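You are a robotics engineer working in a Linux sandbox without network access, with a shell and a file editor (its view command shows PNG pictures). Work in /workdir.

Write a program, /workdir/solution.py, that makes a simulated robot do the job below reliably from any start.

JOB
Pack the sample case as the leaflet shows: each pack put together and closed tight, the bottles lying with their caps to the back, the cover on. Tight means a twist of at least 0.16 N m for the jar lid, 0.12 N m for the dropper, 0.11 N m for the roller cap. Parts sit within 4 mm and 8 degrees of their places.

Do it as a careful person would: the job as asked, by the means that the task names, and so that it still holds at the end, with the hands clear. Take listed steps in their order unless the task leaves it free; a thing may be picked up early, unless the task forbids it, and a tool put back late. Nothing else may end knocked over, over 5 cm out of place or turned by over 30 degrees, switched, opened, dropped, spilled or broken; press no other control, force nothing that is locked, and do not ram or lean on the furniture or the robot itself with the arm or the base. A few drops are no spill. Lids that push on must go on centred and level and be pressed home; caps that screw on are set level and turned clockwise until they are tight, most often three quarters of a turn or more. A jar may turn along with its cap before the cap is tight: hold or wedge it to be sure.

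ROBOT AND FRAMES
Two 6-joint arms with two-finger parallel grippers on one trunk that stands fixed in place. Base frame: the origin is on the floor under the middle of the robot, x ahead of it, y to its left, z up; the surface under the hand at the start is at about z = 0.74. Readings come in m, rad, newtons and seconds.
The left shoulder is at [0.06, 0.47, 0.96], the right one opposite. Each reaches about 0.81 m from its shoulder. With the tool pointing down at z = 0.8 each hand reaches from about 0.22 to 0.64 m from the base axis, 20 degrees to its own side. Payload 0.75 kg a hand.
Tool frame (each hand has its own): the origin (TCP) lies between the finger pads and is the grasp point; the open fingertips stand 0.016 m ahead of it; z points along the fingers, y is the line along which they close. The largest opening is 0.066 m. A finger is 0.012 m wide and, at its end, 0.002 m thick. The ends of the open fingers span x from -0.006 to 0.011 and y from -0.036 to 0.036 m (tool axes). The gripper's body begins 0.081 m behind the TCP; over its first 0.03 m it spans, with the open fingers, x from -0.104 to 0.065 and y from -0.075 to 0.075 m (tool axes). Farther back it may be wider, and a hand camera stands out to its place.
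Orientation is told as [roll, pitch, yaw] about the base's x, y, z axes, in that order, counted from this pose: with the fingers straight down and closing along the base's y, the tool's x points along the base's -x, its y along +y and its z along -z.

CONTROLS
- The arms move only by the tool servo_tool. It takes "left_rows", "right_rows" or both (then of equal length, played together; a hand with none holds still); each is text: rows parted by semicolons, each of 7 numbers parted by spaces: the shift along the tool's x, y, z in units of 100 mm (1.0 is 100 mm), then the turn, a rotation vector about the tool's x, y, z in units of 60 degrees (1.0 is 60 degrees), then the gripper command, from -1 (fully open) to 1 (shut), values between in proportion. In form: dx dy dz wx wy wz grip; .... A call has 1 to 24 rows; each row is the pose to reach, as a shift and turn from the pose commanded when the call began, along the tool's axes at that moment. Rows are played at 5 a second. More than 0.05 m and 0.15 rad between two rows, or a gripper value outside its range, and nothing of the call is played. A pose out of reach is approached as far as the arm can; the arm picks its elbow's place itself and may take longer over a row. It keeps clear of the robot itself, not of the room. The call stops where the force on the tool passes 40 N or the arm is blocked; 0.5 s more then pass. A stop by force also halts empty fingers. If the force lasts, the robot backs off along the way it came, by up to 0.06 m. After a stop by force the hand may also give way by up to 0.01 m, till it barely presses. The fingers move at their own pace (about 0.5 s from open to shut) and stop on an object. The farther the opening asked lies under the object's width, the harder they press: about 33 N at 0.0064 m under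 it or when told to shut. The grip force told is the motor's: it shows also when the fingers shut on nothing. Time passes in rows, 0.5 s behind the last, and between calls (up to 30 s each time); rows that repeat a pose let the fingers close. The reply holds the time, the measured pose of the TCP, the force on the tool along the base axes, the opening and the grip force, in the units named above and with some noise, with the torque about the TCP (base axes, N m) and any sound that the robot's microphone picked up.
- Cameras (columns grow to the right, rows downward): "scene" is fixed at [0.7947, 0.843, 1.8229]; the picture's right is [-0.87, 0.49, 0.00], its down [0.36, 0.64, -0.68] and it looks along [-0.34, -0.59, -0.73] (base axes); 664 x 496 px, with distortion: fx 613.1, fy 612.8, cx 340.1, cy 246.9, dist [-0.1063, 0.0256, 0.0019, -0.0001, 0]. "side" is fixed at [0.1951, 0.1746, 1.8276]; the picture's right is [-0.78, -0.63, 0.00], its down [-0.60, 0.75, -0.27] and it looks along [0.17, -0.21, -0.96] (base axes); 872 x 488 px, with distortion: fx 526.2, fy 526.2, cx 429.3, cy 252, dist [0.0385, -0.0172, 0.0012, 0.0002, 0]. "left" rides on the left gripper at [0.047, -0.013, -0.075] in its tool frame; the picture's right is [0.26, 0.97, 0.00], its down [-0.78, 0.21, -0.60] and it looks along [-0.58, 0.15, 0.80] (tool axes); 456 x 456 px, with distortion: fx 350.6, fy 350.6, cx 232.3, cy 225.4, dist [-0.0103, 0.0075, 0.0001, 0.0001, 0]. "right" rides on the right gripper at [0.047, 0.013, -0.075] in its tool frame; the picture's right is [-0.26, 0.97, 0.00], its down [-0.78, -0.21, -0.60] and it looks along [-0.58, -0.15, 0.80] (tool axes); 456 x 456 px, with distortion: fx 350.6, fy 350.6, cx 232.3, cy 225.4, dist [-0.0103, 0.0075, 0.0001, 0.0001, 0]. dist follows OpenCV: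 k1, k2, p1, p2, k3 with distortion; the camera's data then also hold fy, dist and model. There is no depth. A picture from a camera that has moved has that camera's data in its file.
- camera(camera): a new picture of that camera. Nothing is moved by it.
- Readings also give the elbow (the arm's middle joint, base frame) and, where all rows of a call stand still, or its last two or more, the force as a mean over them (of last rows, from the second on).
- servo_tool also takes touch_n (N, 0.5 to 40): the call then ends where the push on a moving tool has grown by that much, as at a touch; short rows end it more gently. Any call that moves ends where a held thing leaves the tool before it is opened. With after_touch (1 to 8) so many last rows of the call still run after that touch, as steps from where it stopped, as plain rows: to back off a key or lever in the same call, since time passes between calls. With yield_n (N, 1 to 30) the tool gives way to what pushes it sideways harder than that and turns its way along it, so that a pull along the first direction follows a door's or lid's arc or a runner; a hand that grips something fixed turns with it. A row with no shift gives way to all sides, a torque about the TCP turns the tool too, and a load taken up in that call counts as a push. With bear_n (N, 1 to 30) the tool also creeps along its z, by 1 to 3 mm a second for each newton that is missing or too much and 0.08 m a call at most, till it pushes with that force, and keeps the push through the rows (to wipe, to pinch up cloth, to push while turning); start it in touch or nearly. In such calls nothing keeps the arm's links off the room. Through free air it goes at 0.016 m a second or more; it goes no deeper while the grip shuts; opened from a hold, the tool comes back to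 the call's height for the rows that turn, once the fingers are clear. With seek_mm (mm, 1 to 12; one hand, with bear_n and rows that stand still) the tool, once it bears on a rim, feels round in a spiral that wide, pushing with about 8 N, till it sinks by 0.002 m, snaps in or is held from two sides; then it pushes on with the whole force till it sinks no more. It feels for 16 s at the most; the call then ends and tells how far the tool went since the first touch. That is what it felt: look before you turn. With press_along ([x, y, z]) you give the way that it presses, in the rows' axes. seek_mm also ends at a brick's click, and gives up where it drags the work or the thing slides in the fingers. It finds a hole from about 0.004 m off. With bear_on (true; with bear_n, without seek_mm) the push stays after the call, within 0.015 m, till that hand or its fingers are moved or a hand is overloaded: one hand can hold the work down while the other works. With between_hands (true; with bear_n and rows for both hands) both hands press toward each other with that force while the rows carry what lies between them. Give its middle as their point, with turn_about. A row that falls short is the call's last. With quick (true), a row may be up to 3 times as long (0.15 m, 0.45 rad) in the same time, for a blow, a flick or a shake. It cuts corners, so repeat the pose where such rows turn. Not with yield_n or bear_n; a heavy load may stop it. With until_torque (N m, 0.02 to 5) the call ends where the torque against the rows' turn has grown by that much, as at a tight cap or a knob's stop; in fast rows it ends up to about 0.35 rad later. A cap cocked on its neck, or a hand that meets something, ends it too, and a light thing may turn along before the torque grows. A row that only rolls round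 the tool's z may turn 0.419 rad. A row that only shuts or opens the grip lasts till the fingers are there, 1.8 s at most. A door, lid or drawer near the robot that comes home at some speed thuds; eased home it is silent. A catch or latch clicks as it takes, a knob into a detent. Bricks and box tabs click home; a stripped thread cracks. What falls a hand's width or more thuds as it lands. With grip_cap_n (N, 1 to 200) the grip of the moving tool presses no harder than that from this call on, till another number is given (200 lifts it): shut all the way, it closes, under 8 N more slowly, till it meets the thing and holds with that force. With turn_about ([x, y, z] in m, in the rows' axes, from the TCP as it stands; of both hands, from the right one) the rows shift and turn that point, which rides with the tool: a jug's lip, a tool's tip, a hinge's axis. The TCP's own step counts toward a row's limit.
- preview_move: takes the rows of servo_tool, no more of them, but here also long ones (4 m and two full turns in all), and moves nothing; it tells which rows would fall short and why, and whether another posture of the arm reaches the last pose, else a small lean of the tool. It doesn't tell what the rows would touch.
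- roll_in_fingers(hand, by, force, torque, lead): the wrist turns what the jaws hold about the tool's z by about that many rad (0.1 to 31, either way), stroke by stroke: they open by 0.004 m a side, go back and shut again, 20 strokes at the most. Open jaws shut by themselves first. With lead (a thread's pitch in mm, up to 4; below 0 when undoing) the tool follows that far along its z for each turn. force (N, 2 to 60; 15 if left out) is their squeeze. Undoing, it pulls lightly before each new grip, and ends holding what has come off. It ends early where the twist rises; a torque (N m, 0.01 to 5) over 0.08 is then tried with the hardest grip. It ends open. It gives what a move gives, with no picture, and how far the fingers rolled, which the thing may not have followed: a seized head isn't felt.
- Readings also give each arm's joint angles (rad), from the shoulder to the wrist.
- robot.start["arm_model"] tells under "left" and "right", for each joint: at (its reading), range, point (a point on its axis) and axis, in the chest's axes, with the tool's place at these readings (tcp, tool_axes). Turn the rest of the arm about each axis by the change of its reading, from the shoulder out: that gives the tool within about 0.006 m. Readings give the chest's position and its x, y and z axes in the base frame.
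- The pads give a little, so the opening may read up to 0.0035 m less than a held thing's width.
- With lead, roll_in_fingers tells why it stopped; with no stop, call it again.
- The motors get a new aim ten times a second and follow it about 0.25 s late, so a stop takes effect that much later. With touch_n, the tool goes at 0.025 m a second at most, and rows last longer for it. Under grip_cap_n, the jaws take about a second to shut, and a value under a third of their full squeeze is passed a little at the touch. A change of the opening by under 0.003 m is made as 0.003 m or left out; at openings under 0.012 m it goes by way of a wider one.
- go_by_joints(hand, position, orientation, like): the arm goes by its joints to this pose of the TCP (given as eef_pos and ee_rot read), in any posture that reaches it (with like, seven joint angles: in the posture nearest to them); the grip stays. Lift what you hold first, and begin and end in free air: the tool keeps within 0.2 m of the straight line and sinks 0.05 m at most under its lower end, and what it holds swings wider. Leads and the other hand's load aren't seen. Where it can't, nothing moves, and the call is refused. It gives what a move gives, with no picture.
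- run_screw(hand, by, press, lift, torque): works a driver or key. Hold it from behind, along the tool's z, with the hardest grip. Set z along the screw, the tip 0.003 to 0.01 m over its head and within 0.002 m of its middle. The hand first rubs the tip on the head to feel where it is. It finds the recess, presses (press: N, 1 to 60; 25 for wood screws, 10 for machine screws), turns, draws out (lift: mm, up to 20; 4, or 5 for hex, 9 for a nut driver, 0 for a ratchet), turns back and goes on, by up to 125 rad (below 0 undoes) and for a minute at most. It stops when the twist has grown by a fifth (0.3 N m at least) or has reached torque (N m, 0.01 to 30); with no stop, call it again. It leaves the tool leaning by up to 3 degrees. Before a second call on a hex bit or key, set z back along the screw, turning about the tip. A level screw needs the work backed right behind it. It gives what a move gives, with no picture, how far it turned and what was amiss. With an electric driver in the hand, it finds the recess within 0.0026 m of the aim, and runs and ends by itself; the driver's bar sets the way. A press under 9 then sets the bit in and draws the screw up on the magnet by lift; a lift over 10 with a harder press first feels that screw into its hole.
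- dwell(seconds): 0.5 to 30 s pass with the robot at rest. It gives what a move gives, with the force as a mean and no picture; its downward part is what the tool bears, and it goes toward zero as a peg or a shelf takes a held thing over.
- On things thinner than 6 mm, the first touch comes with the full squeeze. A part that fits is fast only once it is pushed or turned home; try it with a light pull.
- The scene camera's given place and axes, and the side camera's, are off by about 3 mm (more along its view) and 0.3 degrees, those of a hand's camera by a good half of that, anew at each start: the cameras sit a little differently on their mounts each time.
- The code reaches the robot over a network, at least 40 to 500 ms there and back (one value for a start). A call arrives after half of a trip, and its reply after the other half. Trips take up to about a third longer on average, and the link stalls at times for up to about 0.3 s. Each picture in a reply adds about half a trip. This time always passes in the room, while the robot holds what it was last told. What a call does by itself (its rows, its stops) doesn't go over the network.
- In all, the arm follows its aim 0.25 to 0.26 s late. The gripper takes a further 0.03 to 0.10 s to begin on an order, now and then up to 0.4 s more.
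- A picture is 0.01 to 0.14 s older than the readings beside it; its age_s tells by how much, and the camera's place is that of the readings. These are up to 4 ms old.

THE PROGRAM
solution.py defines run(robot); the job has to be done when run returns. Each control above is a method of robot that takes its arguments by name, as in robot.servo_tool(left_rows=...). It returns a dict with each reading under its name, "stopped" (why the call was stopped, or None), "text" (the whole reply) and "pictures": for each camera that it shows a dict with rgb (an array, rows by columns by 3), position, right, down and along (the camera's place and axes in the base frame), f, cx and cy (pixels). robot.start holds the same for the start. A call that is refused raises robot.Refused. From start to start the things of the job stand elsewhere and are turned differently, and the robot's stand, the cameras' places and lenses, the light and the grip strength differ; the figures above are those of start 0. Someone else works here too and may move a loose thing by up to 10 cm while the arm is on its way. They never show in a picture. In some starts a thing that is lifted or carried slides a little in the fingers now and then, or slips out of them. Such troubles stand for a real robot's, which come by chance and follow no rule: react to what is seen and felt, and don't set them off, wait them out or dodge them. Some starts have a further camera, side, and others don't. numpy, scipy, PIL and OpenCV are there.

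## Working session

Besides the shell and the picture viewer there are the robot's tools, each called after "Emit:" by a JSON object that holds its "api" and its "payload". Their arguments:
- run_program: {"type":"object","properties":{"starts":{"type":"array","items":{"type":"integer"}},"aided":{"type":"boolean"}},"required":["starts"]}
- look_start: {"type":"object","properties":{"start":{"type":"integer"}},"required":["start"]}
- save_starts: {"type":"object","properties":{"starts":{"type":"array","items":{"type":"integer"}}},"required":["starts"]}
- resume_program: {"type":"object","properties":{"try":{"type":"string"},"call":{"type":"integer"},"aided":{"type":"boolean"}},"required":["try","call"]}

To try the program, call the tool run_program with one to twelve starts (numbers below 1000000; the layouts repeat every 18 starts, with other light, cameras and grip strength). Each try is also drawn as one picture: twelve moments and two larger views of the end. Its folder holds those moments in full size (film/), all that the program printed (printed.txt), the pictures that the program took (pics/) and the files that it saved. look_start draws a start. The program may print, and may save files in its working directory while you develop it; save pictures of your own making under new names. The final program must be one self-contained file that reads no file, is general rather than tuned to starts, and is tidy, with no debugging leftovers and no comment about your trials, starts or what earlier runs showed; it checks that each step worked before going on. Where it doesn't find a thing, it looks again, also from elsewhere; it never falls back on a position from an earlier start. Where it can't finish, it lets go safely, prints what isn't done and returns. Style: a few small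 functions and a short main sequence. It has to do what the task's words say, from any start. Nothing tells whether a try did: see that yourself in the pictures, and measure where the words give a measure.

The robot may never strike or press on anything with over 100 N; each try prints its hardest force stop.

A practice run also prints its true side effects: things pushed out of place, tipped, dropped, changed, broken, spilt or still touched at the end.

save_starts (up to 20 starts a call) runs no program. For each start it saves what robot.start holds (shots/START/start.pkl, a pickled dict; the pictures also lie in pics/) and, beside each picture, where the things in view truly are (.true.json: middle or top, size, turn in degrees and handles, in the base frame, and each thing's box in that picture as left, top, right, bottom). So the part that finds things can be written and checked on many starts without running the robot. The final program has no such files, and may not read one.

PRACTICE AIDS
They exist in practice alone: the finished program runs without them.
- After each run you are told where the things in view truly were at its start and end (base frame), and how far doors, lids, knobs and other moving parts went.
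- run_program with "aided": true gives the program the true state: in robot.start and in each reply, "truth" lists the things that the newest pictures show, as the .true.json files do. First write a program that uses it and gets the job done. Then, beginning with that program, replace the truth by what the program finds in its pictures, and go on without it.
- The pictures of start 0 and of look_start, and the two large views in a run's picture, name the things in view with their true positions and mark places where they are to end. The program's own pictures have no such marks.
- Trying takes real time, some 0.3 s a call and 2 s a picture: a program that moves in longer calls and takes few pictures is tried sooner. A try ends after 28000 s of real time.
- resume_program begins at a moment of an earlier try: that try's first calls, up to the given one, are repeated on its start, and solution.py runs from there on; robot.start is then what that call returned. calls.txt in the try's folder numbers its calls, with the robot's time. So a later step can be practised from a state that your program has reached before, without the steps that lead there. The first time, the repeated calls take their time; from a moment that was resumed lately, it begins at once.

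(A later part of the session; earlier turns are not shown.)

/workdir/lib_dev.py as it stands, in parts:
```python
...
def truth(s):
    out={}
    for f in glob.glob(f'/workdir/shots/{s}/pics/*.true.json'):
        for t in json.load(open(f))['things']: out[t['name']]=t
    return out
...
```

```bash
cd /workdir && cat src/a_geom.py src/b_kin.py
```

```text
"""Packs the sample case as its leaflet shows, with two arms and their hand cameras.

Everything is found by fitting the edges of known shapes to pictures. The arms and their cameras are
first calibrated on the case; each grasp, joint and placement is then measured again at close range.
"""
import itertools
from collections import namedtuple

import cv2
import numpy as np
from scipy.optimize import least_squares
from scipy.spatial import ConvexHull
from scipy.spatial.distance import cdist
from scipy.spatial.transform import Rotation

MM, DEG = 0.001, np.pi / 180
X, Y, Z = np.eye(3)
norm, inv = np.linalg.norm, np.linalg.inv


class Trouble(Exception):
    """A step did not work; it may be tried again."""


# ---------------------------------------------------------------- poses (4 x 4 matrices)

def screw(step):
    """The pose that shifts by step[:3] and turns by the rotation vector step[3:]."""
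    pose = np.eye(4)
    pose[:3, :3] = cv2.Rodrigues(np.array(step[3:], float))[0]
    pose[:3, 3] = step[:3]
    return pose


def unscrew(pose):
    return np.r_[pose[:3, 3], Rotation.from_matrix(pose[:3, :3]).as_rotvec()]


def small_step(a, b):
    """The step from pose a to the nearby pose b, in a's axes."""
    m = a[:3, :3].T @ b[:3, :3]
    return np.r_[(b[:3, 3] - a[:3, 3]) @ a[:3, :3], np.array([m[2, 1] - m[1, 2], m[0, 2] - m[2, 0], m[1, 0] - m[0, 1]]) / 2]


def shift(by):
    pose = np.eye(4)
    pose[:3, 3] = by
    return pose


def turn(by):
    return screw([0, 0, 0, *by])


def frame(origin, z, y):
    """The pose at origin with this z axis and its y axis as near to y as may be."""
    pose = shift(origin)
    pose[:3, 2] = unit(z)
    pose[:3, 0] = unit(np.cross(y, z))
    pose[:3, 1] = np.cross(pose[:3, 2], pose[:3, 0])
    return pose


def carry(pose, points):
    return np.asarray(points) @ pose[:3, :3].T + pose[:3, 3]


def unit(vector):
    return np.asarray(vector) / (norm(vector, axis=-1, keepdims=True) + 1e-12)


def angle(a, b):
    return np.arccos(np.clip(unit(a) @ unit(b), -1, 1))


def heading(azimuth):
    return np.array([np.cos(azimuth), np.sin(azimuth), 0.0])


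def between(a, b, share):
    return a @ screw(unscrew(inv(a) @ b) * share)


# ---------------------------------------------------------------- shapes (sizes given in mm)

def ring(radius, z, x=0, y=0, count=48):
    return np.array([radius * heading(a) + [x, y, z] for a in np.arange(count) * 2 * np.pi / count])


def rectangle(length, width, z, x=0, y=0):
    return np.array([[x + i * length / 2, y + j * width / 2, z] for i, j in ((1, 1), (-1, 1), (-1, -1), (1, -1))])


def lathe(*profile):
    return np.vstack([ring(radius, z) for radius, z in profile])


def block(length, width, foot, top, x=0, y=0):
    return np.vstack([rectangle(length, width, z, x, y) for z in (foot, top)])


def hull_edges(hull):
    """Each edge of a convex hull as (start, end, normal of one face, normal of the other)."""
    normals = hull.equations[:, :3]
    return [(*hull.points[np.delete(corners, k)], normals[i], normals[j])
            for i, corners in enumerate(hull.simplices) for k, j in enumerate(hull.neighbors[i])
            if j > i and normals[i] @ normals[j] < 0.9999]


class Shape:
    """Convex pieces plus outlines drawn on them, with points along every edge that a camera may see."""

    def __init__(self, *pieces, marks=(), step=2.0, clear=False, cut=-np.inf):
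        hulls = [ConvexHull(np.asarray(piece) * MM) for piece in pieces]
        self.planes = [np.unique(hull.equations.round(7), axis=0) for hull in hulls]
        self.corners = np.vstack([hull.points[hull.vertices] for hull in hulls])
        self.middle = (self.corners.min(0) + self.corners.max(0)) / 2
        self.radius = norm(self.corners - self.middle, axis=1).max()
        self.clear = clear
        edges = [edge for hull in hulls for edge in hull_edges(hull)]
        edges += [(a * MM, b * MM, Z, -Z) for mark in marks for a, b in zip(mark, np.roll(mark, 1, 0))]
        samples = []
        for a, b, one, other in edges:
            count = max(1, round(norm(b - a) / (step * MM)))
            samples += [(a + (b - a) * (k + 0.5) / count, b - a, one, other) for k in range(count)]
        samples = np.array([row for row in samples if row[0][2] > cut * MM])
        self.points, self.tangents, self.faces = samples[:, 0], unit(samples[:, 1]), samples[:, 2:]
        self.sharp = (self.faces[:, 0] * self.faces[:, 1]).sum(1) < 0.45
        self.skin = self.points[np.unique((self.points / (self.radius / 4)).round(), axis=0, return_index=True)[1]]

    def distance(self, points):
        """About how far the points lie outside the shape (below zero inside)."""
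        return np.min([(points @ p[:, :3].T + p[:, 3]).max(-1) for p in self.planes], axis=0)

    def hides(self, points, eye, margin):
        """Which points cannot be seen from eye, with the shape grown by margin."""
        hidden = np.zeros(len(points), bool)
        for planes in self.planes:
            start = points @ planes[:, :3].T + planes[:, 3] - margin
            rate = (eye - points) @ planes[:, :3].T + 1e-12
            cross = -start / rate
            enter = np.where(rate < 0, cross, 0).max(1, initial=0)
            hidden |= enter < np.where(rate > 0, cross, 1).min(1, initial=1)
        return hidden

    def outline(self, eye, creases=True):
        """Points and tangents of the silhouettes and creases that show from eye."""
        front = np.einsum('nkj,nj->nk', self.faces, eye - self.points) > 0
        shown = np.flatnonzero((front[:, 0] != front[:, 1]) | (creases & self.sharp & (front[:, 0] | self.clear)))
        if not self.clear:
            shown = shown[~self.hides(self.points[shown], eye, -0.2 * MM)]
        return self.points[shown], self.tangents[shown]


# ---------------------------------------------------------------- the arms' geometry

UPPER_ARM, FOREARM, HAND = np.array([0.05955, 0, 0.3]), 0.3, 0.2
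LOWEST = np.array([-3.054, -1.815, -1.536, -3.054, -1.833, -3.054])
HIGHEST = np.array([3.054, 1.222, 1.536, 3.054, 2.199, 3.054])
TO_ELBOW, TO_WRIST, TO_TOOL = shift(UPPER_ARM), shift(X * FOREARM), frame(X * HAND, X, Y)
DOWN = frame([0, 0, 0], -Z, Y)


def links(q):
    """The poses of upper arm, forearm and tool, seen from the shoulder."""
    upper = turn(Z * q[0]) @ turn(Y * q[1])
    fore = upper @ TO_ELBOW @ turn(Y * q[2])
    return upper, fore, fore @ TO_WRIST @ turn(X * q[3]) @ turn(Y * q[4]) @ turn(X * q[5]) @ TO_TOOL


def postures(pose):
    """The joint angles (none, or one set for each way of the wrist) that put the tool there, seen from the shoulder."""
    wrist = pose[:3, 3] - pose[:3, 2] * HAND
    far, upper = norm(wrist), norm(UPPER_ARM)
    if not 0.1 < far < upper + FOREARM:
        return []
    rise = np.arcsin(wrist[2] / far)
    waist = np.arctan2(wrist[1], wrist[0])
    shoulder = angle(UPPER_ARM, X) - rise - np.arccos((upper ** 2 + far ** 2 - FOREARM ** 2) / (2 * upper * far))
    slope = np.arccos((FOREARM ** 2 + far ** 2 - upper ** 2) / (2 * FOREARM * far)) - rise
    m = (turn(Z * waist) @ turn(Y * slope))[:3, :3].T @ pose[:3, :3] @ TO_TOOL[:3, :3].T
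    return [np.array([waist, shoulder, slope - shoulder, np.arctan2(way * m[1, 0], -way * m[2, 0]),
                      way * np.arccos(np.clip(m[0, 0], -1, 1)), np.arctan2(way * m[0, 1], way * m[0, 2])])
            for way in (1, -1)]


def jacobian(q):
    """The step of the tool, in its own axes, for a turn of each joint."""
    tool = links(q)[2]
    return np.array([small_step(tool, links(q + 1e-5 * joint)[2]) for joint in np.eye(6)]).T / 1e-5


def sag_and_slack(q):
    """How far each soft joint hangs off its command, and how far its friction lets it trail to either side."""
    upper, fore, tool = links(q)
    outward = heading(q[0])
    load = (9.05 * fore[:3, 3] + 12.5 * carry(fore, X * FOREARM) + 0.7 * tool[:3, 2]) @ outward
    sag = [0, 3.18 * load, 6 * fore[:3, 0] @ outward, 0, 0, 0]
    return np.array(sag) / 1000, np.array([2.4, 10 + 1.1 * load, 6, 3, 3.5, 3.5]) / 1000


def finger(side, back):
    """The corners (mm) of a shut finger, from its tip back to the sections given as (z, x from, x to, y from, y to)."""
    sections = [(16.4, -1.6, 8.4, 0.2, 2.0), (-39, -21.1, 19.5, 5.4, 25.8), *back]
    return np.array([(x, side * y, z) for z, x0, x1, y0, y1 in sections for x in (x0, x1) for y in (y0, y1)])


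def finger_balls():
    """Balls (x, y, z, radius) that fill the shut finger on the side of +y."""
    rows = []
    for z, count in ((15.5, 4), (12, 4), (8, 4), (3, 3), (-4, 3), (-13, 3), (-25, 2), (-41, 2), (-62, 3)):
        x0, x1, y0, y1 = (np.interp(-z, (-16.4, 39, 62), ends) for ends in
                          ((-1.6, -21, -32), (8.4, 19.5, 32), (0.2, 5.4, 6), (2, 26, 28)))
        radius = (y1 - y0) / 2
        rows += [(x, y0 + radius, z, radius) for x in np.linspace(x0 + radius, x1 - radius, count)]
    return np.array(rows) * MM


FINGER_TIPS = [Shape(finger(side, []), step=1.5, cut=-30) for side in (1, -1)]
FINGERS = [Shape(finger(side, []), finger(side, [(-52, -28, 31, 5.5, 28), (-76, -32, 30, 6, 28)])[4:], step=9)
           for side in (1, -1)]
PALM = Shape(block(60, 154, -114, -76), block(84, 84, -230, -114), block(80, 46, -150, -90, x=-76), step=30)
FINGER_BALLS = finger_balls()
PALM_BALLS = np.array([(x, y, -96, 21) for x in (-12, 12) for y in (-60, -36, -12, 12, 36, 60)]
                      + [(53, y, -82, 15) for y in (-13, 13)] + [(-86, y, -118, 29) for y in (-5, 5)]
                      + [(-45, 0, -122, 20), (0, 0, -130, 36), (0, 0, -165, 45), (0, 0, -200, 45)]) * MM
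FOREARM_BALLS = np.array([(x, 0, 0, 45) for x in np.arange(0, 300, 50)]) * MM
CAMERA = {side: frame([0.0474, -0.0126 * side, -0.0758 + 0.0006 * side], [-0.5767, 0.1531 * side, 0.8025],
                      [-0.7756, 0.2059 * side, -0.5967]) for side in (1, -1)}
```

```bash
cd /workdir && cat src/c_vision.py src/d_arm.py
```

```text
# ---------------------------------------------------------------- pictures

def sample(image, pixels):
    """The image at these (column, row) places, zero outside it."""
    flat = pixels.reshape(-1, 2).astype(np.float32)
    grid = np.pad(flat, ((0, -len(flat) % 1024 + 1024), (0, 0))).reshape(-1, 1024, 2)
    values = cv2.remap(image, grid, None, cv2.INTER_LINEAR).reshape(-1, image.shape[2])
    return values[:len(flat)].reshape(*pixels.shape[:-1], image.shape[2])


class View:
    """An undistorted picture with its edges, and the pose that its camera was said to have."""

    def __init__(self, picture):
        self.focus = np.array([picture['f'], picture.get('fy', picture['f'])])
        self.centre = np.array([picture['cx'], picture['cy']])
        matrix = np.r_[np.c_[np.diag(self.focus), self.centre], [Z]]
        self.size = np.array(picture['rgb'].shape[1::-1])
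        maps = cv2.initUndistortRectifyMap(matrix, np.array(picture.get('dist', np.zeros(5)), float), None, matrix,
                                           tuple(map(int, self.size)), cv2.CV_32FC1)
        rgb = cv2.remap(np.float32(picture['rgb']), *maps, cv2.INTER_CUBIC, borderMode=cv2.BORDER_REPLICATE)
        self.rgb = cv2.GaussianBlur(rgb, (0, 0), 0.7)
        across, down = (cv2.Scharr(self.rgb, -1, *order, scale=1 / 32) for order in ((1, 0), (0, 1)))
        xx, xy, yy = (across * across).sum(2), (across * down).sum(2), (down * down).sum(2)
        faint = (2.5 + 0.025 * cv2.blur(self.rgb.mean(2), (9, 9))) ** 2
        self.tensor = np.dstack([xx, xy, yy, faint])
        self.flow = np.dstack([xx - yy, 2 * xy]) / (xx + yy + faint)[..., None]
        self.told = frame(picture['position'], picture['along'], picture['down'])
        self.pose = self.told
        self.blockers = []

    def project(self, points):
        return points[..., :2] / np.maximum(points[..., 2:], 0.005) * self.focus + self.centre

    def inside(self, pixels, border=3):
        return ((pixels > border) & (pixels < self.size - 1 - border)).all(-1)

    def normals(self, points, tangents):
        """The directions in the picture across edges that are given in the camera's frame."""
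        along = tangents[..., :2] * points[..., 2:] - points[..., :2] * tangents[..., 2:]
        return unit(along[..., ::-1] * [1, -1])

    def hidden(self, points, but=()):
        """Which points (in the camera's frame) lie behind known things other than these."""
        hidden = np.zeros(len(points), bool)
        for owner, shape, pose, margin in self.blockers if len(points) else ():
            middle = carry(pose, shape.middle)
            share = np.clip(points @ middle / (points ** 2).sum(1), 0, 1)
            near = norm(points * share[:, None] - middle, axis=1) < shape.radius + 0.005
            if owner not in but and near.any():
                back = inv(pose)
                hidden[near] |= shape.hides(carry(back, points[near]), back[:3, 3], margin)
        return hidden

    def outline(self, shape, pose, but=(), creases=True):
        """The edge points and tangents of a shape at this pose (in the camera's frame) that are in sight."""
        points, tangents = shape.outline(inv(pose)[:3, 3], creases)
        seen = carry(pose, points)
        keep = np.flatnonzero(self.inside(self.project(seen)) & (seen[:, 2] > 0.02))
        keep = keep[~self.hidden(seen[keep], but)]
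        return points[keep], tangents[keep]

    def agreement(self, outline, poses, blur=0.0):
        """For each pose, the sum over the outline of how clearly the picture has an edge along it (0 to 1 each)."""
        flow = cv2.GaussianBlur(self.flow, (0, 0), blur) if blur else self.flow
        points = outline[0] @ np.swapaxes(poses[..., :3, :3], -1, -2) + poses[..., None, :3, 3]
        first = poses.reshape(-1, 4, 4)[poses.size // 32]
        u, v = self.normals(carry(first, outline[0]), outline[1] @ first[:3, :3].T).T
        return (sample(flow, self.project(points)) * np.c_[u * u - v * v, 2 * u * v]).sum((-1, -2))

    def edges(self, outline, pose, reach):
        """How far (pixels) the picture's edges lie off the outline, their weights, and the rates by a step of pose."""
        points = carry(pose, outline[0])
        normals = self.normals(points, outline[1] @ pose[:3, :3].T)
        steps = np.arange(-np.ceil(reach) - 1, np.ceil(reach) + 2)
        across = self.project(points)[:, None] + steps[:, None] * normals[:, None]
        aside = (normals[:, ::-1] * [1, -1])[:, None]
        xx, xy, yy, faint = np.moveaxis(sum(sample(self.tensor, across + k * aside) for k in (-1, 0, 1)) / 3, -1, 0)
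        u, v = normals.T[..., None]
        power = np.maximum(u * u * xx + 2 * u * v * xy + v * v * yy, 1e-6)
        clearness = np.maximum(2 * power - xx - yy, 0) / (xx + yy + faint + 1e-6)
        before, peak, after = (np.log(power)[:, k:len(steps) - 2 + k] for k in range(3))
        offsets = steps[1:-1] + (after - before) / np.maximum(2 * (2 * peak - before - after), 1e-6)
        weights = clearness[:, 1:-1] ** 2 * np.exp(-2 * (offsets / reach) ** 2) * ((peak > before) & (peak >= after))
        best = np.arange(len(points)), weights.argmax(1)
        pull = normals * self.focus / points[:, 2:]
        pull = np.c_[pull, -(pull * points[:, :2]).sum(1) / points[:, 2]] @ pose[:3, :3]
        return np.clip(offsets[best], -reach, reach), weights[best], np.c_[pull, np.cross(outline[0], pull)]


class Sight(namedtuple('Sight', 'view shape but creases', defaults=[(), True])):
    """A shape in a picture; the things listed in `but` do not hide it."""

    def outline(self, pose):
        return self.view.outline(self.shape, pose, self.but, self.creases)


Fit = namedtuple('Fit', 'x spread match count information')


def fit(sights, place, spread, reaches=(6, 6, 4, 3, 2, 2, 2), x=None):
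    """Finds the x, near zero within spread, for which the shapes at the poses place(x) best lie on the edges."""
    spread = np.asarray(spread, float)
    x = np.zeros(len(spread)) if x is None else np.array(x, float)
    free = np.flatnonzero(spread)
    for count, reach in enumerate(reaches):
        poses = place(x)
        if count % 3 == 0:
            outlines = [sight.outline(pose) for sight, pose in zip(sights, poses)]
            nudged = [place(x + 1e-5 * np.eye(len(x))[i]) for i in free]
            rates = [np.array([small_step(pose, n[k]) for n in nudged]).T / 1e-5 for k, pose in enumerate(poses)]
        information, gradient, match = np.diag(spread[free] ** -2.0), -x[free] / spread[free] ** 2, []
        for sight, outline, pose, rate in zip(sights, outlines, poses, rates):
            offsets, weights, pull = sight.view.edges(outline, pose, reach)
            pull = pull @ rate
            information += pull.T @ (pull * weights[:, None])
            gradient += pull.T @ (weights * offsets)
            match.append(weights.sum())
        x[free] += np.linalg.solve(information, gradient)
    left = np.zeros(len(x))
    left[free] = np.sqrt(np.diag(inv(information)))
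    return Fit(x, left, np.array(match), np.array([len(o[0]) for o in outlines]), information)


# ---------------------------------------------------------------- an arm

WIDEST = 0.0661
ERROR_SPREAD = np.r_[[0.03] * 6, [0.01, 0.01, 0.005, 0.006, 0.006, 0.02], 0.0012, 0.0012, 0.0025, [0.004] * 3]


class Arm:
    """One arm: its readings, their calibration, and motion that makes up for sag and friction.

    Joint angles (q) are as the motors read them. `errors` holds what lies between them and the truth:
    six joint offsets, a step of the shoulder and a step of the camera on its mount.
    """

    def __init__(self, cell, name, side):
        self.cell, self.name, self.side = cell, name, side
        self.shoulder = shift([0.06, 0.47 * side, 0.96])
        self.signs = np.array([-side, 1, 1, -side, 1, -side])
        self.errors = np.zeros(18)
        self.held = None
        self.grip = WIDEST
        self.read(cell.robot.start)
        self.goal, self.leaning, self.trim, self.order = self.q, np.zeros(6), np.zeros(6), None

    def read(self, reply):
        q = np.delete(reply[self.name + '_joint angles'], 2) * self.signs - [0, 0, np.pi / 2, 0, 0, 0]
        told = shift(reply[self.name + '_eef_pos'])
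        told[:3, :3] = Rotation.from_euler('xyz', reply[self.name + '_ee_rot']).as_matrix() @ DOWN[:3, :3]
        weights = np.repeat([8.0, 1.5], 3)
        rates, rest = jacobian(q) * weights[:, None], small_step(self.shoulder @ links(q)[2], told) * weights
        self.q = q + np.linalg.solve(rates.T @ rates + np.eye(6), rates.T @ rest)
        self.opening = reply[self.name + '_opening']
        self.force, self.torque = np.array(reply[self.name + '_force']), np.array(reply[self.name + '_wrist_torque'])

    def tool(self, q, errors=None):
        errors = self.errors if errors is None else errors
        return self.shoulder @ screw(errors[6:12]) @ links(q + errors[:6])[2]

    @property
    def pose(self):
        return self.tool(self.q)

    @property
    def aim(self):
        return self.tool(self.goal)

    @property
    def mount(self):
        return CAMERA[self.side] @ screw(self.errors[12:])

    def postures(self, pose, margin=0.06):
        found = [q - self.errors[:6] for q in postures(inv(self.shoulder @ screw(self.errors[6:12])) @ pose)]
        return [q for q in found if (q > LOWEST + margin).all() and (q < HIGHEST - margin).all() and q[2] > -1.15]

    def line(self, q, poses):
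        """The joint angles along these poses, going on from q; None where the arm cannot follow them."""
        path = []
        for pose in poses:
            near = [found for found in self.postures(pose, 0.02) if abs(found - q).max() < 0.45]
            if not near:
                return None
            q = near[0]
            path.append(q)
        return path

    def balls(self, q, opening=None, load=None):
        """Balls (x, y, z, radius) that fill forearm and hand; load adds points (tool frame) of what it holds."""
        _, fore, tool = (self.shoulder @ screw(self.errors[6:12]) @ link for link in links(q + self.errors[:6]))
        one = FINGER_BALLS + [0, (self.opening if opening is None else opening) / 2, 0, 0]
        hand = np.vstack([one, one * [1, -1, 1, 1], PALM_BALLS] + ([] if load is None else [np.c_[load, 0 * load[:, 0]]]))
        return np.vstack([np.c_[carry(pose, balls[:, :3]), balls[:, 3]] for pose, balls in
                          ((fore, FOREARM_BALLS), (tool, hand))])

    def pieces(self, opening=None, fingers=FINGERS):
        """The fingers as (shape, pose in the tool's frame)."""
        half = (self.opening if opening is None else opening) / 2
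        return [(shape, shift(Y * half * side)) for shape, side in zip(fingers, (1, -1))]

    def command(self, q):
        """The pose to order so that the joints come to rest at q, coming from the last goal."""
        sag, slack = sag_and_slack(q)
        self.leaning = np.clip(self.leaning + (q - self.goal) / 0.0015, -1, 1)
        self.goal = q
        return self.shoulder @ links(q - sag + 0.9 * slack * self.leaning + self.trim)[2]

    def swing(self, q):
        """Goes straight in joint space."""
        self.trim = np.zeros(6)
        self.order = self.command(q)
        like = np.insert((q + [0, 0, np.pi / 2, 0, 0, 0]) * self.signs, 2, 0)
        turned = Rotation.from_matrix(self.order[:3, :3] @ DOWN[:3, :3]).as_euler('xyz')
        self.cell.call('go_by_joints', hand=self.name, position=self.order[:3, 3].tolist(),
                       orientation=turned.tolist(), like=like.tolist())

    def play(self, path, **options):
        """Plays one row for each set of joint angles."""
        for first in range(0, len(path), 20):
            orders = [self.command(q) for q in path[first:first + 20]]
            rows = [[*unscrew(inv(self.order) @ order) * np.repeat([10, 3 / np.pi], 3), 1 - 2 * self.grip / WIDEST]
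                    for order in orders]
            text = ';'.join(' '.join(f'{number:.5f}' for number in row) for row in rows)
            self.order = orders[-1]
            reply = self.cell.call('servo_tool', **{self.name + '_rows': text}, **options)
            if reply['stopped']:
                self.swing(self.q)
                raise Trouble(f'the {self.name} arm was stopped: {reply["stopped"]}')

    def follow(self, poses):
        path = self.line(self.goal, poses)
        if path is None:
            raise Trouble(f'the {self.name} arm cannot reach there')
        self.play(path)

    def move(self, pose, speed=0.1):
        """Goes in a straight line."""
        self.follow(steps(self.aim, pose, speed / 5))

    def settle(self, within=0.6 * MM, tries=5, free=np.zeros(3)):
        """Trims the big joints till the TCP is at its goal; an error along the direction `free` is left alone."""
        rates = self.aim[:3, :3] @ jacobian(self.goal)[:3, :3]
        for _ in range(tries):
            error = self.aim[:3, 3] - self.pose[:3, 3]
            error -= free * (error @ free)
            if norm(error) < within:
                return
            change = np.r_[np.linalg.solve(rates.T @ rates + 0.002 * np.eye(3), rates.T @ error), 0, 0, 0]
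            turning = np.r_[abs(change[:3]) * norm(rates, axis=0) > 0.5 * within, [False] * 3]
            self.leaning[turning] = np.clip(self.leaning + 1.7 * np.sign(change), -1, 1)[turning]
            self.leaning[3:] = 0
            self.trim += change * turning
            self.play([self.goal])

        self.grip = float(np.clip(opening, 0, WIDEST))
        self.play([self.goal] * 2)


def steps(start, end, length=0.02, turned=0.12):
    """Poses along the straight way from start (left out) to end."""
    step = unscrew(inv(start) @ end)
    count = int(max(norm(step[:3]) / length, norm(step[3:]) / turned)) + 1
    return [start @ screw(step * (k + 1) / count) for k in range(count)]
```

```bash
cd /workdir && cat src/e_things.py src/f_cell.py src/g_calib.py
```

```text
# ---------------------------------------------------------------- the things (mm; z runs from the foot up)

BOARD_TOP, TABLE_TOP, FOAM_TOP = 0.75, 0.74, 26


def dome(radius, top):
    return [(radius * np.cos(a), top - radius + radius * np.sin(a)) for a in np.array([0, 30, 60, 85]) * DEG]


SHAPES = {
    'case': Shape(block(158, 254, 0, 6), np.vstack([block(144, 240, 6, 24.8), rectangle(141.6, 237.6, FOAM_TOP)]), step=4,
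                  marks=[ring(27.2, FOAM_TOP, 34, 84), rectangle(48.5, 48.5, FOAM_TOP, -38, 84),
                         rectangle(108, 35.5, FOAM_TOP, 0, 18), rectangle(82.5, 22.8, FOAM_TOP, 0, -29),
                         rectangle(90, 42.4, FOAM_TOP, 0, -83)]),
    'board': Shape(block(320, 880, -10, 0), step=6),
    'hanger': Shape(block(64, 60, 0, 64), step=3),
    'jar': Shape(lathe((25.6, 0), (25.6, 21)), lathe((23.5, 21), (23.5, 32)), clear=True),
    'cup': Shape(lathe((20, 0), (20, 26)), lathe((23.4, 26), (23.4, 28)), marks=[ring(18.4, 28)]),
    'liner': Shape(lathe((17, 0), (17, 6)), lathe((23.3, 6), (23.3, 8))),
    'lid': Shape(lathe((26.5, 0), (26.5, 17))),
    'dropper bottle': Shape(lathe((16.1, 0), (16.1, 52), (8.8, 61.5)), lathe((8.8, 61.5), (8.8, 76))),
    'dropper': Shape(lathe((2, -52), (3.5, -44), (3.5, 0)), lathe((11.5, 0), (11.5, 17)), lathe((6.7, 17), *dome(6.7, 42))),
    'roller bottle': Shape(lathe((9.9, 0), (9.9, 49)), lathe((7.4, 49), (7.4, 63))),
    'insert': Shape(lathe((5, 0), (5.3, 8)), lathe((7.4, 8), (7.4, 16)), step=1),
    'roller cap': Shape(lathe((10, 0), (10, 27))),
    'perfume bottle': Shape(block(39.6, 23.6, 0, 59.5), lathe((8.3, 59.5), (8.3, 71)), lathe((5.6, 71), (5.6, 82))),
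    'perfume cap': Shape(lathe((11.3, 0), (11.3, 27))),
    'compact': Shape(block(45.2, 45.2, 0, 18), marks=[ring(10.9, 18), ring(13.1, 18)]),
    'cover': Shape(block(248, 152, 0, 56), lathe((11.5, 56), (11.5, 74)), clear=True, step=4),
}
TABLE = Shape(block(900, 2000, -300, -10, x=290), step=500)
LEAFLET = Shape(np.vstack([rectangle(200, 470, -10, x=225), rectangle(100, 470, 260, x=300)]), step=100)
UNKNOWN = Shape(block(500, 1100, 0, 112, x=70), step=500)


class Thing:
    """Something with a shape and a pose, which is given in the frame of its parent: a hand, a thing or the room."""

    def __init__(self, name, shape):
        self.name, self.shape = name, shape
        self.parent, self.local = None, None

    @property
    def pose(self):
        return self.local if self.parent is None else self.parent.pose @ self.local

    @property
    def root(self):
        """The hand that carries it, or the lowest thing of its pack."""
        return self if self.parent is None else self.parent.root if isinstance(self.parent, Thing) else self.parent

    def put(self, pose, parent=None):
        self.parent, self.local = parent, pose if parent is None else inv(parent.pose) @ pose


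# ---------------------------------------------------------------- the work cell

class Cell:
    """Both arms, what is known of the things, and moves that keep clear of them."""

    def __init__(self, robot):
        self.robot = robot
        self.left, self.right = self.arms = Arm(self, 'left', 1), Arm(self, 'right', -1)
        self.things = {name: Thing(name, shape) for name, shape in SHAPES.items()}
        self.room = []
        self.random = np.random.default_rng(0)

    def __getitem__(self, name):
        return self.things[name]

    def call(self, control, **arguments):
        try:
            reply = getattr(self.robot, control)(**arguments)
        except self.robot.Refused as refusal:
            raise Trouble(f'{control} was refused: {refusal}')
        if 'time_s' in reply:
            for arm in self.arms:
                arm.read(reply)
        return reply

    def other(self, arm):
        return self.right if arm is self.left else self.left

    def known(self):
        return [thing for thing in self.things.values() if thing.local is not None]

    def pack(self, root):
        """Everything that a hand carries, or a thing with all that is on it."""
        return [thing for thing in self.known() if thing.root is root]

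    def look(self, arm):
        """A picture from a hand's camera, with all that is known to stand in its way."""
        self.call('dwell', seconds=0.5)
        view = View(self.call('camera', camera=arm.name)['pictures'][arm.name])
        view.q, view.rest = arm.q, inv(arm.shoulder @ links(arm.q)[2] @ CAMERA[arm.side]) @ view.told
        view.pose = arm.pose @ CAMERA[arm.side] @ view.rest @ screw(arm.errors[12:])
        back = inv(view.pose)
        for hand in self.arms:
            tool, margin = (inv(arm.mount), 0.7 * MM) if hand is arm else (back @ hand.pose, 2 * MM)
            view.blockers += [((hand, k), shape, tool @ pose, margin) for k, (shape, pose) in enumerate(hand.pieces())]
            view.blockers += [] if hand is arm else [(hand, PALM, tool, margin)]
        view.blockers += [(thing, thing.shape, back @ thing.pose, 0.5 * MM) for thing in self.known()
                          if not thing.shape.clear and thing.name != 'board']
        return view

    def load(self, arm):
        """Points (tool frame) on all that a hand carries."""
        back = inv(arm.pose)
        return np.vstack([np.zeros((0, 3))] + [carry(back @ thing.pose, thing.shape.skin) for thing in self.pack(arm)])

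    def obstacles(self, arm, but=()):
        things = [(thing.shape, thing.pose) for thing in self.known() if thing.root is not arm and thing not in but]
        return [(shape, carry(pose, shape.middle), inv(pose)) for shape, pose in things + self.room]

    def clearance(self, arm, path, opening=None, load=None, but=(), obstacles=None):
        """How far the arm and its load stay from everything else on this path, up to 40 mm."""
        load = self.load(arm) if load is None else load
        balls = np.vstack([arm.balls(q, opening, load) for q in path])
        least = 40 * MM
        for shape, middle, back in self.obstacles(arm, but) if obstacles is None else obstacles:
            near = balls[norm(balls[:, :3] - middle, axis=1) < balls[:, 3] + shape.radius + least]
            least = np.min(shape.distance(carry(back, near[:, :3])) - near[:, 3], initial=least)
        other = self.other(arm)
        return least if other in but else min(least, between_balls(balls, other.balls(other.q)))

    def travel(self, arm, goal, margin=20 * MM):
        """Takes the arm to these joint angles on a free way, which may begin and end close to things."""
        start, load, obstacles = arm.goal, self.load(arm), self.obstacles(arm)
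        ends = [(arm.tool(q)[:3, 3], self.clearance(arm, [q], load=load, obstacles=obstacles)) for q in (start, goal)]

        def free(a, b):
            shares = np.linspace(0, 1, int(abs((b - a) * [4, 4, 3, 2, 2, 1]).max() / 0.1) + 2)[1:]
            for share in sorted(shares, key=lambda s: round(s * len(shares)) % 4):
                q = a + share * (b - a)
                at = arm.tool(q)[:3, 3]
                needed = min(margin, *(room - 2 * MM + 0.15 * norm(at - end) for end, room in ends))
                if self.clearance(arm, [q], load=load, obstacles=obstacles) < needed:
                    return False
            return True

        for q in find_way(start, goal, free, self.random):
            count = int(abs((q - arm.goal) * [2, 2, 2, 1, 1, 0.3]).max() / 1.6) + 1
            for part in np.linspace(arm.goal, q, count + 1)[1:]:
                arm.swing(part)


def between_balls(a, b):
    return (cdist(a[:, :3], b[:, :3]) - a[:, 3:] - b[:, 3]).min()


def find_way(start, goal, free, random):
    """Joint angles to pass from start to goal, each step free: straight, or by growing a tree from both ends."""
    trees, lift = ([[start]], [[goal]]), np.array([0, -1, 0, 0, 0, 0.0])
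    if free(start, goal):
        return [goal]
    for count in range(400):
        own, far = trees[count % 2], trees[1 - count % 2]
        way = own[0] if count < 8 else own[random.integers(len(own))]
        step = lift * 0.1 * (1 + count // 2) if count < 8 else random.normal(0.2 * lift, 0.3) * random.uniform(0.3, 1.5)
        new = np.clip(way[-1] + step, LOWEST + 0.05, HIGHEST - 0.05)
        if not free(way[-1], new):
            continue
        own.append(way + [new])
        meeting = min(far, key=lambda other: norm(other[-1] - new) + other[-1][1])
        if free(new, meeting[-1]):
            whole = own[-1] + meeting[::-1]
            return (whole[::-1] if count % 2 else whole)[1:]
    raise Trouble('found no free way')


# ---------------------------------------------------------------- calibration

def grid(*axes):
    return np.array(list(itertools.product(*axes)))


def span(half, step):
    return np.arange(-round(half / step), round(half / step) + 1) * step


def looking_at(cell, arm, target, distances, count, tilt=0.9):
    """Random postures, well clear of everything, in which the hand's camera looks at the target."""
    found, obstacles = [], cell.obstacles(arm)
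    for _ in range(40 * count):
        lean = heading(cell.random.uniform(0, 2 * np.pi)) * tilt * cell.random.uniform() ** 0.5
        camera = shift(target) @ turn(lean) @ turn(Z * cell.random.uniform(0, 2 * np.pi)) @ DOWN
        tool = camera @ shift(-Z * cell.random.uniform(*distances)) @ inv(arm.mount)
        found += [q for q in arm.postures(tool, 0.15) if abs(q[3]) < 1.7 and abs(q[4]) > 0.3
                  and cell.clearance(arm, [q], obstacles=obstacles) > 30 * MM]
        if len(found) >= count:
            break
    return found


def camera_at(arm, q, rest, errors):
    return arm.tool(q, errors) @ CAMERA[arm.side] @ rest @ screw(errors[12:])


def most_telling(arm, options, count):
    """The postures that together tell most about the arm's errors, in an order that keeps the way short."""
    rates = []
    for q in options:
        poses = [camera_at(arm, q, np.eye(4), errors) for errors in np.vstack([np.zeros(18), np.diag(ERROR_SPREAD)])]
        rates.append(np.array([small_step(poses[0], pose) for pose in poses[1:]]) / np.repeat([0.001, 0.003], 3))
    information, chosen = np.eye(18), []
    for _ in range(count):
        best = np.argmax([np.linalg.slogdet(information + rate @ rate.T)[1] for rate in rates])
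        information += rates[best] @ rates[best].T
        chosen.append(options[best])
    order = [arm.q]
    while chosen:
        order.append(chosen.pop(np.argmin([norm(q - order[-1]) for q in chosen])))
    return order[1:]


def measure_mount(arm, views):
    """Where the camera sits on the hand, from the open fingers in its pictures."""
    sights = [Sight(view, shape, [(arm, k)], False) for view in views for k, shape in enumerate(FINGER_TIPS)]

    def place(x):
        return [inv(CAMERA[arm.side] @ screw(x)) @ pose for _, pose in arm.pieces(WIDEST)] * len(views)

    shifts = grid(span(5 * MM, 0.5 * MM), span(5 * MM, 0.5 * MM), span(9 * MM, MM), [0], [0], [0])
    score = 0
    for sight, pose in zip(sights[:4], place(np.zeros(6))):
        poses = np.repeat(pose[None], len(shifts), 0)
        poses[:, :3, 3] -= shifts[:, :3]
        score += sight.view.agreement(sight.outline(pose), poses, 1.5)
    return fit(sights, place, ERROR_SPREAD[12:] * 3, (5, 4, 3, 2, 2), shifts[score.argmax()])


def sight_case(cell, view, camera, doubt):
    """The camera's true pose, from the case and the board in its picture, and how well that is known."""
    sights = [Sight(view, cell[name].shape, [cell['case']] * (name == 'case')) for name in ('case', 'board')]
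    poses = [inv(camera) @ cell[name].pose for name in ('case', 'board')]
    view.blockers = [b if b[0] is not cell['case'] else (*b[:2], poses[0], 0) for b in view.blockers]
    turns = grid([0], [0], [0], span(doubt, 0.007), span(doubt, 0.007), span(doubt / 2, 0.025))
    back = np.array([screw(-step) for step in turns])
    best = turns[view.agreement(sights[0].outline(poses[0]), back @ poses[0], 1.5).argmax()]
    found = fit(sights, lambda x: [inv(screw(x)) @ pose for pose in poses], [0.02] * 3 + [0.1] * 3,
                (8, 8, 6, 4, 3, 2, 2, 2), best)
    doubts = inv(found.information) * 3 + np.diag(np.repeat([0.0004, 0.0012], 3) ** 2)
    return camera @ screw(found.x), np.linalg.cholesky(inv(doubts)).T, found.match[0] / max(found.count[0], 50)


def calibrate(cell, arm):
    """Finds an arm's errors from pictures of the case, taken in very different postures."""
    views = []
    for q in most_telling(arm, looking_at(cell, arm, cell['case'].pose[:3, 3], (0.24, 0.36), 90), 8):
        cell.travel(arm, q, 25 * MM)
        views.append(cell.look(arm))
    mount = measure_mount(arm, views)
    firmness = np.linalg.cholesky(inv(inv(mount.information) * 30 + np.diag(np.repeat([0.0002, 0.0005], 3) ** 2))).T
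    arm.errors[12:] = mount.x
    for doubt in (0.14, 0.03):
        seen = [(view, *sight_case(cell, view, camera_at(arm, view.q, view.rest, arm.errors), doubt)) for view in views]

        def misses(errors):
            return np.concatenate([errors / ERROR_SPREAD, firmness @ (errors[12:] - mount.x)]
                                  + [weights @ small_step(camera, camera_at(arm, view.q, view.rest, errors))
                                     for view, camera, weights, match in seen if match > 0.35])

        arm.errors = least_squares(misses, arm.errors, loss='cauchy', f_scale=2.0, x_scale=ERROR_SPREAD).x
    agreeing = (norm(misses(arm.errors)[24:].reshape(-1, 6), axis=1) < 7).sum()
    note('calibrated', arm.name, (arm.errors * 1000).round(1), [round(s[3], 2) for s in seen], norm(misses(arm.errors)[18:].reshape(-1, 6), axis=1).round(1))
    if agreeing < 5:
        raise Trouble(f'could not calibrate the {arm.name} arm')
```

```bash
cd /workdir && cat harness.py expbase.py exp.py last.sh solution.py devvis.py
```

```text
"""dev: loads the sources into one namespace, logs, checkpoints"""
import os
os.environ.setdefault('OPENBLAS_NUM_THREADS','1')
import sys,glob,pickle,time,types,traceback,json
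import numpy as np,cv2
cv2.setNumThreads(1)
np.set_printoptions(suppress=True,linewidth=250)
sol=types.ModuleType('sol'); sys.modules['sol']=sol
STATE=dict(calls=0,t=0,log=None,pics=0,cell=None,t0=time.time())
def note(*a):
    line=f"[{STATE['calls']} {STATE['t']:.0f}s cpu{time.process_time():.0f}] "+' '.join(str(x.round(2).tolist() if isinstance(x,np.ndarray) else round(float(x),3) if isinstance(x,(float,np.floating)) else x) for x in a)
    if STATE['log']: STATE['log'].write(line+'\n'); STATE['log'].flush()
    else: print(line)
sol.note=note
for f in sorted(glob.glob('/workdir/src/*.py')): exec(compile(open(f).read(),f,'exec'),sol.__dict__)
NAMES={'cream jar':'jar','inner cup':'cup','jar liner':'liner','jar lid':'lid','powder compact':'compact','case cover':'cover','roller insert':'insert','kitting board':'board','sample case':'case','dropper hanger':'hanger'}
class Spy:
    def __init__(s,robot): s.robot=robot; s.start=robot.start; s.Refused=robot.Refused; s.truth={}; s.take(robot.start); s.last=robot.start; s.picture=None
    def take(s,r):
        for t in r.get('truth',[]) or []: s.truth[NAMES.get(t['name'],t['name'])]=dict(t,call=STATE['calls'])
    def __getattr__(s,name):
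        def f(**kw):
            STATE['calls']+=1
            r=getattr(s.robot,name)(**kw); s.take(r); STATE['t']=r.get('time_s',STATE['t'])
            if 'time_s' in r:
                s.last=r
                extra=[l for l in r['text'].split('\n') if not l.startswith(('left_','right_','time_s','chest','truth')) and 'joints allow' not in l]
                if extra: note('  said',name,extra)
            else: s.picture=r['pictures'][kw['camera']]; STATE['pics']+=1
            return r
        return f
def begin(robot):
    STATE['log']=open('log.txt','w'); return Spy(robot)
def save(cell,tag):
    robot=cell.robot; cell.robot=None
    pickle.dump((cell,STATE['calls']),open(f'cp_{tag}.pkl','wb')); cell.robot=robot; note('CHECKPOINT',tag,STATE['calls'])
def restore(robot,path):
    cell,STATE['calls']=pickle.load(open('/workdir/runs/'+path,'rb')); cell.robot=robot
    for t in cell.things.values(): t.shape=sol.SHAPES[t.name]
    for a in cell.arms: a.read(robot.start)
    return cell
def true_pose(t,name):
    s=sol; h=t['size'][2]
    if name=='board': return s.shift([*t['centre'][:2],0.75])
    if name in('case','hanger'): return s.shift([*t['centre'][:2],0.75])
    T=s.shift(t['centre'])@s.turn(s.Z*t['yaw']*s.DEG)@s.turn(s.Y*t['tilt']*s.DEG)@s.shift([0,0,-h/2])
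    return T@s.shift([0,0,0.052]) if name=='dropper' else T
def setup(robot):
    cell=Cell(robot)
    for n in ('case','board','hanger'): cell[n].put(H.true_pose(robot.truth[n],n))
    cell.room=[(TABLE,cell['board'].pose),(LEAFLET,cell['case'].pose),(UNKNOWN,cell['board'].pose)]
    for a in cell.arms:
        a.home=a.postures(shift([0.28,0.42*a.side,1.05])@DOWN)[0]
    for a in cell.arms[::-1]: cell.travel(a,a.home)
    for a in cell.arms: calibrate(cell,a); cell.travel(a,a.home)
    cell.room.pop()
    for n in cell.things: cell[n].put(H.true_pose(robot.truth[n],n))
    H.save(cell,'cal'); return cell
def err(a): return small_step(a.aim,a.pose)*1000
def truth(robot,*names):
    robot.camera(camera='scene')
    for n in names:
        t=robot.truth[n]; note('  TRUE',n,(np.array(t['centre'])*1000).round(),t['yaw'],t['tilt'],'' if t['call']==H.STATE['calls'] else 'OLD',{k:v for k,v in t.items() if k not in('name','centre','size','yaw','tilt','box','call','foot_top_z')} or '')
def snap(robot,cam,tag):
    cv2.imwrite(f's_{tag}.png',robot.camera(camera=cam)['pictures'][cam]['rgb'][...,::-1])
def upright(s,tilt,az,flip,back=8):
    return frame(Z*s*MM,-Z*np.cos(tilt)+heading(az)*np.sin(tilt),flip*heading(az+np.pi/2))@shift(-np.array([2.8,0,16.4-back])*MM)
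def comfort(q): return min((q-LOWEST).min(),(HIGHEST-q).min(),abs(q[4])*2,(q[2]+1.15)*2,0.8)-0.15*abs(q[3])
def best(cell,a,poses,opening,but,load=None):
    c=sorted([(comfort(q),i,q) for i,T in enumerate(poses) for q in a.postures(T)],key=lambda x:-x[0])
    for sc,i,q in c:
        p=a.line(q,steps(poses[i],shift(Z*.04)@poses[i]))
        if p is not None and cell.clearance(a,[q]+p,opening,load,but)>0.002: return poses[i],p[-1]
    raise Trouble('none')
def state(a,tag): note(tag,'err',err(a).round(1),'open',a.opening*1000,'F',a.force,'T',a.torque)
def pick(cell,a,thing,grasps,width,squeeze=0.0064,opening=WIDEST):
    T,q=best(cell,a,[thing.pose@g for g in grasps],opening,[thing,cell['board']])
    a.set_grip(opening); cell.travel(a,q); a.move(shift(Z*.004)@T); a.settle(); a.move(T,.02); state(a,'at '+thing.name)
    a.set_grip(width-squeeze); a.play([a.goal]*3); state(a,'shut'); thing.put(thing.pose,a); a.move(shift(Z*.05)@T); state(a,'lifted')
def over(cell,a,thing,goal,azs):
    T,q=best(cell,a,[goal@turn(Z*az)@inv(thing.local) for az in azs],WIDEST,[cell[n] for n in('case','jar','cup','liner','board','cover','lid','perfume bottle')],np.zeros((0,3)))
    cell.travel(a,q); return T
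def go(robot):
    cell=H.restore(robot,'009_start9/cp_liner.pkl'); a=cell.left
    AZ=np.arange(0,360,10)*DEG
    jar,cup,liner,lid=[cell[n] for n in('jar','cup','liner','lid')]
    def G(s,back): return [upright(s,20*DEG,az,1,back) for az in AZ]
    pick(cell,a,lid,G(12,8),.053); truth(robot,'lid')
    P=jar.pose@shift(Z*.021); P[:3,:3]=np.eye(3); g=inv(lid.local); az0=np.arctan2(g[1,2],g[0,2]); out=np.arctan2(P[1,3]-.47,P[0,3]-.06)
    def at(az,z): return P@shift(Z*z*MM)@turn(Z*(out-az0+az*DEG))@g
    cell.travel(a,max(a.postures(at(45,45)),key=comfort)); a.move(at(45,20)); a.settle(); truth(robot,'lid'); snap(robot,'left','lid')
    for z in (14,10,6,2,-2):
        a.move(at(45,z),.03); state(a,f'z{z}'); 
    truth(robot,'lid','jar'); H.save(cell,'lidon')
    for k in range(6):
        for az in (15,-15,-45):
            a.follow([at(az+d,-2) for d in np.arange(25,-1,-5)]); state(a,f'az{az}')
        truth(robot,'lid','jar'); 
        a.move(at(-45,2)); a.set_grip(WIDEST); a.follow([at(d,2) for d in np.arange(-40,46,5)]); a.settle(); a.set_grip(0.045); a.move(at(45,-2))
    snap(robot,'left','end')
#!/bin/bash
d=$(ls -d /workdir/runs/* | tail -1); cat $d/log.txt | cut -d' ' -f4- | cut -c1-${1:-190}
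python3 - $d <<'P'
import sys,glob,os
from lib_dev import *
fs=sorted(glob.glob(sys.argv[1]+'/s_*.png'),key=os.path.getmtime)
if fs: sheet([gam(np.array(Image.open(f)),.8) for f in fs],'a',min(4,len(fs)),1 if len(fs)<9 else .8,[os.path.basename(f)[2:-4] for f in fs])
P
import sys; sys.path.insert(0,'/workdir')
import harness
def run(robot):
    g=dict(harness.sol.__dict__,H=harness); [exec(compile(open(f'/workdir/{f}.py').read(),f'/workdir/{f}.py','exec'),g) for f in ('expbase','exp')]
    try: g['go'](harness.begin(robot))
    except Exception:
        import traceback; harness.note(traceback.format_exc()); print(traceback.format_exc()[-600:])
import sys
from lib_dev import *
def load(*parts):
    g={}
    for p in parts: exec(compile(open(f'/workdir/src/{p}.py').read(),f'/workdir/src/{p}.py','exec'),g)
    return g
np.set_printoptions(suppress=True,linewidth=200)
def draw(g,view,items,k=2,box=None):
    im=cv2.resize(gam(np.clip(view.rgb,0,255),.7),None,fx=k,fy=k,interpolation=cv2.INTER_CUBIC)
    for shape,pose,*rest in items:
        o=view.outline(shape,pose,rest[0] if rest else ())
        if not len(o[0]): continue
        uv=view.project(g['carry'](pose,o[0])); off,w,_=view.edges(o,pose,2)
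        for (u,v),a in zip(uv,w):
            x,y=int(round((u+.5)*k-.5)),int(round((v+.5)*k-.5)); r=1 if k>1.5 else 0
            im[y:y+1+r,x:x+1+r]=(0,255,0) if a>0.3 else (255,0,0)
    if box is not None:
        u,v,h=box; im=cv2.getRectSubPix(im,(int(2*h*k),int(2*h*k)),(float(round(u*k)),float(round(v*k))))
    return im
from scipy.spatial import cKDTree
def shape_rates(build,s,keys):
    base=build(s); D={}
    for k in keys:
        s2=dict(s); s2[k]+=1e-2; b=build(s2)
        d,i=cKDTree(b.points).query(base.points); dd=(b.points[i]-base.points)/1e-2; dd[d>5e-5]=0; D[k]=dd
    return base,np.stack([D[k] for k in keys],-1),cKDTree(base.points)
```

View /workdir/start0/pics/000_scene.png

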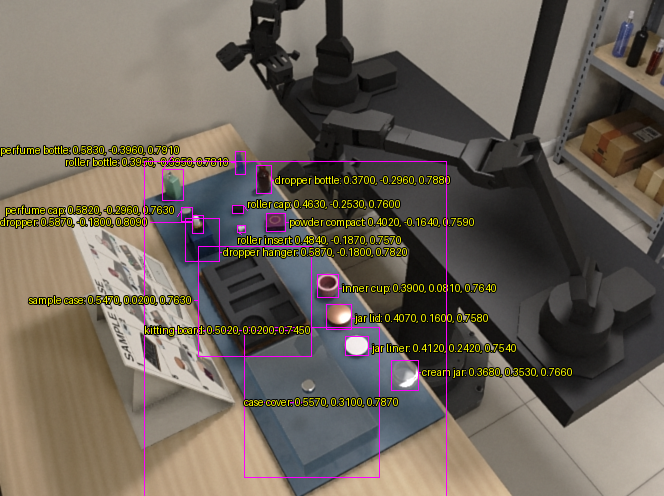

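```bash
cd /workdir && cat lib_dev.py; ls runs runs/010_start9 runs/005_start0 | head -120; python3 - <<'P'
from lib_dev import *
import json
t=truth(0)
for k,v in (t.items() if isinstance(t,dict) else enumerate(t)): print(k,v)
P
```

```text
import json,glob,pickle,numpy as np,cv2
from PIL import Image
def truth(s):
    out={}
    for f in glob.glob(f'/workdir/shots/{s}/pics/*.true.json'):
        for t in json.load(open(f))['things']: out[t['name']]=t
    return out
def start(s): return pickle.load(open(f'/workdir/shots/{s}/start.pkl','rb'))
def sheet(ims,name,cols=4,k=1.0,labels=None):
    ims=[cv2.resize(np.ascontiguousarray(i),None,fx=k,fy=k,interpolation=cv2.INTER_CUBIC if k>1 else cv2.INTER_AREA) if k!=1 else np.ascontiguousarray(i).copy() for i in ims]
    ims=[np.dstack([i]*3) if i.ndim==2 else i for i in ims]
    h=max(i.shape[0] for i in ims); w=max(i.shape[1] for i in ims); rows=-(-len(ims)//cols)
    S=np.zeros((rows*h,cols*w,3),np.uint8)
    for n,i in enumerate(ims):
        y,x=n//cols*h,n%cols*w; S[y:y+i.shape[0],x:x+i.shape[1]]=i
        if labels is not None: cv2.putText(S,str(labels[n]),(x+3,y+15),0,0.5,(255,255,0),1,cv2.LINE_AA)
    Image.fromarray(S).save(f'/workdir/view/{name}.png')
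def gam(im,g=0.6): return (255*(im/255.)**g).astype(np.uint8)
def shots_of(run):
    L=pickle.load(open(f'/workdir/runs/{run}/log.pkl','rb'))
    return [dict(cam=e['kw']['camera'],pic=e['r']['pictures'][e['kw']['camera']],r=e['last'],cmd=e['cmd'],what=e.get('what')) for e in L if e['name']=='camera']
runs:
002_start0
003_start0
004_start0
004_start9
005_start0
006_start0
006_start9
007_start0
007_start4
007_start9
008_start9
009_start9
010_start9

runs/005_start0:
calls.txt
film
film.png
log.pkl
pics
printed.txt
solution.py

runs/010_start9:
calls.txt
cp_lidon.pkl
film
film.png
log.txt
pics
printed.txt
s_end.png
s_lid.png
solution.py
cream jar {'name': 'cream jar', 'centre': [0.368, 0.353, 0.766], 'size': [0.051, 0.051, 0.032], 'yaw': -46.0, 'tilt': 0, 'foot_top_z': [0.75, 0.782]}
inner cup {'name': 'inner cup', 'centre': [0.39, 0.081, 0.764], 'size': [0.046, 0.046, 0.028], 'yaw': 134.0, 'tilt': 0, 'foot_top_z': [0.75, 0.778], 'box': [224, 85, 286, 151]}
jar liner {'name': 'jar liner', 'centre': [0.412, 0.242, 0.754], 'size': [0.046, 0.046, 0.008], 'yaw': -90.0, 'tilt': 0, 'foot_top_z': [0.75, 0.758], 'box': [389, 155, 443, 201]}
dropper bottle {'name': 'dropper bottle', 'centre': [0.37, -0.296, 0.788], 'size': [0.032, 0.032, 0.076], 'yaw': -54.0, 'tilt': 0, 'foot_top_z': [0.75, 0.826]}
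roller bottle {'name': 'roller bottle', 'centre': [0.395, -0.395, 0.781], 'size': [0.02, 0.02, 0.063], 'yaw': 110.0, 'tilt': 0, 'foot_top_z': [0.75, 0.813]}
perfume bottle {'name': 'perfume bottle', 'centre': [0.583, -0.396, 0.791], 'size': [0.04, 0.024, 0.082], 'yaw': -65.0, 'tilt': 0, 'foot_top_z': [0.75, 0.832]}
powder compact {'name': 'powder compact', 'centre': [0.402, -0.164, 0.759], 'size': [0.046, 0.046, 0.018], 'yaw': 66.0, 'tilt': 0, 'foot_top_z': [0.75, 0.768]}
case cover {'name': 'case cover', 'centre': [0.557, 0.31, 0.787], 'size': [0.248, 0.152, 0.074], 'yaw': -90.0, 'tilt': 0, 'foot_top_z': [0.75, 0.824], 'box': [280, 223, 465, 377]}
jar lid {'name': 'jar lid', 'centre': [0.407, 0.16, 0.758], 'size': [0.053, 0.053, 0.017], 'yaw': -90.0, 'tilt': 0, 'foot_top_z': [0.75, 0.767], 'box': [303, 121, 370, 186]}
dropper {'name': 'dropper', 'centre': [0.587, -0.18, 0.809], 'size': [0.023, 0.023, 0.094], 'yaw': -90.0, 'tilt': 0, 'foot_top_z': [0.762, 0.856]}
roller insert {'name': 'roller insert', 'centre': [0.484, -0.187, 0.757], 'size': [0.015, 0.015, 0.02], 'yaw': -180.0, 'tilt': 90, 'foot_top_z': [0.75, 0.765]}
roller cap {'name': 'roller cap', 'centre': [0.463, -0.253, 0.76], 'size': [0.02, 0.02, 0.027], 'yaw': 151.0, 'tilt': 90, 'foot_top_z': [0.75, 0.77]}
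perfume cap {'name': 'perfume cap', 'centre': [0.582, -0.296, 0.763], 'size': [0.023, 0.023, 0.027], 'yaw': 172.0, 'tilt': 0, 'foot_top_z': [0.75, 0.777]}
kitting board {'name': 'kitting board', 'centre': [0.502, 0.02, 0.745], 'size': [0.88, 0.32, 0.01], 'yaw': -90.0, 'tilt': 0, 'foot_top_z': [0.74, 0.75], 'box': [0, -7, 465, 360]}
sample case {'name': 'sample case', 'centre': [0.547, 0.02, 0.763], 'size': [0.254, 0.158, 0.026], 'yaw': -90.0, 'tilt': 0, 'foot_top_z': [0.75, 0.776], 'box': [40, 164, 296, 320]}
dropper hanger {'name': 'dropper hanger', 'centre': [0.587, -0.18, 0.782], 'size': [0.06, 0.064, 0.064], 'yaw': -90.0, 'tilt': 0, 'foot_top_z': [0.75, 0.814]}
```

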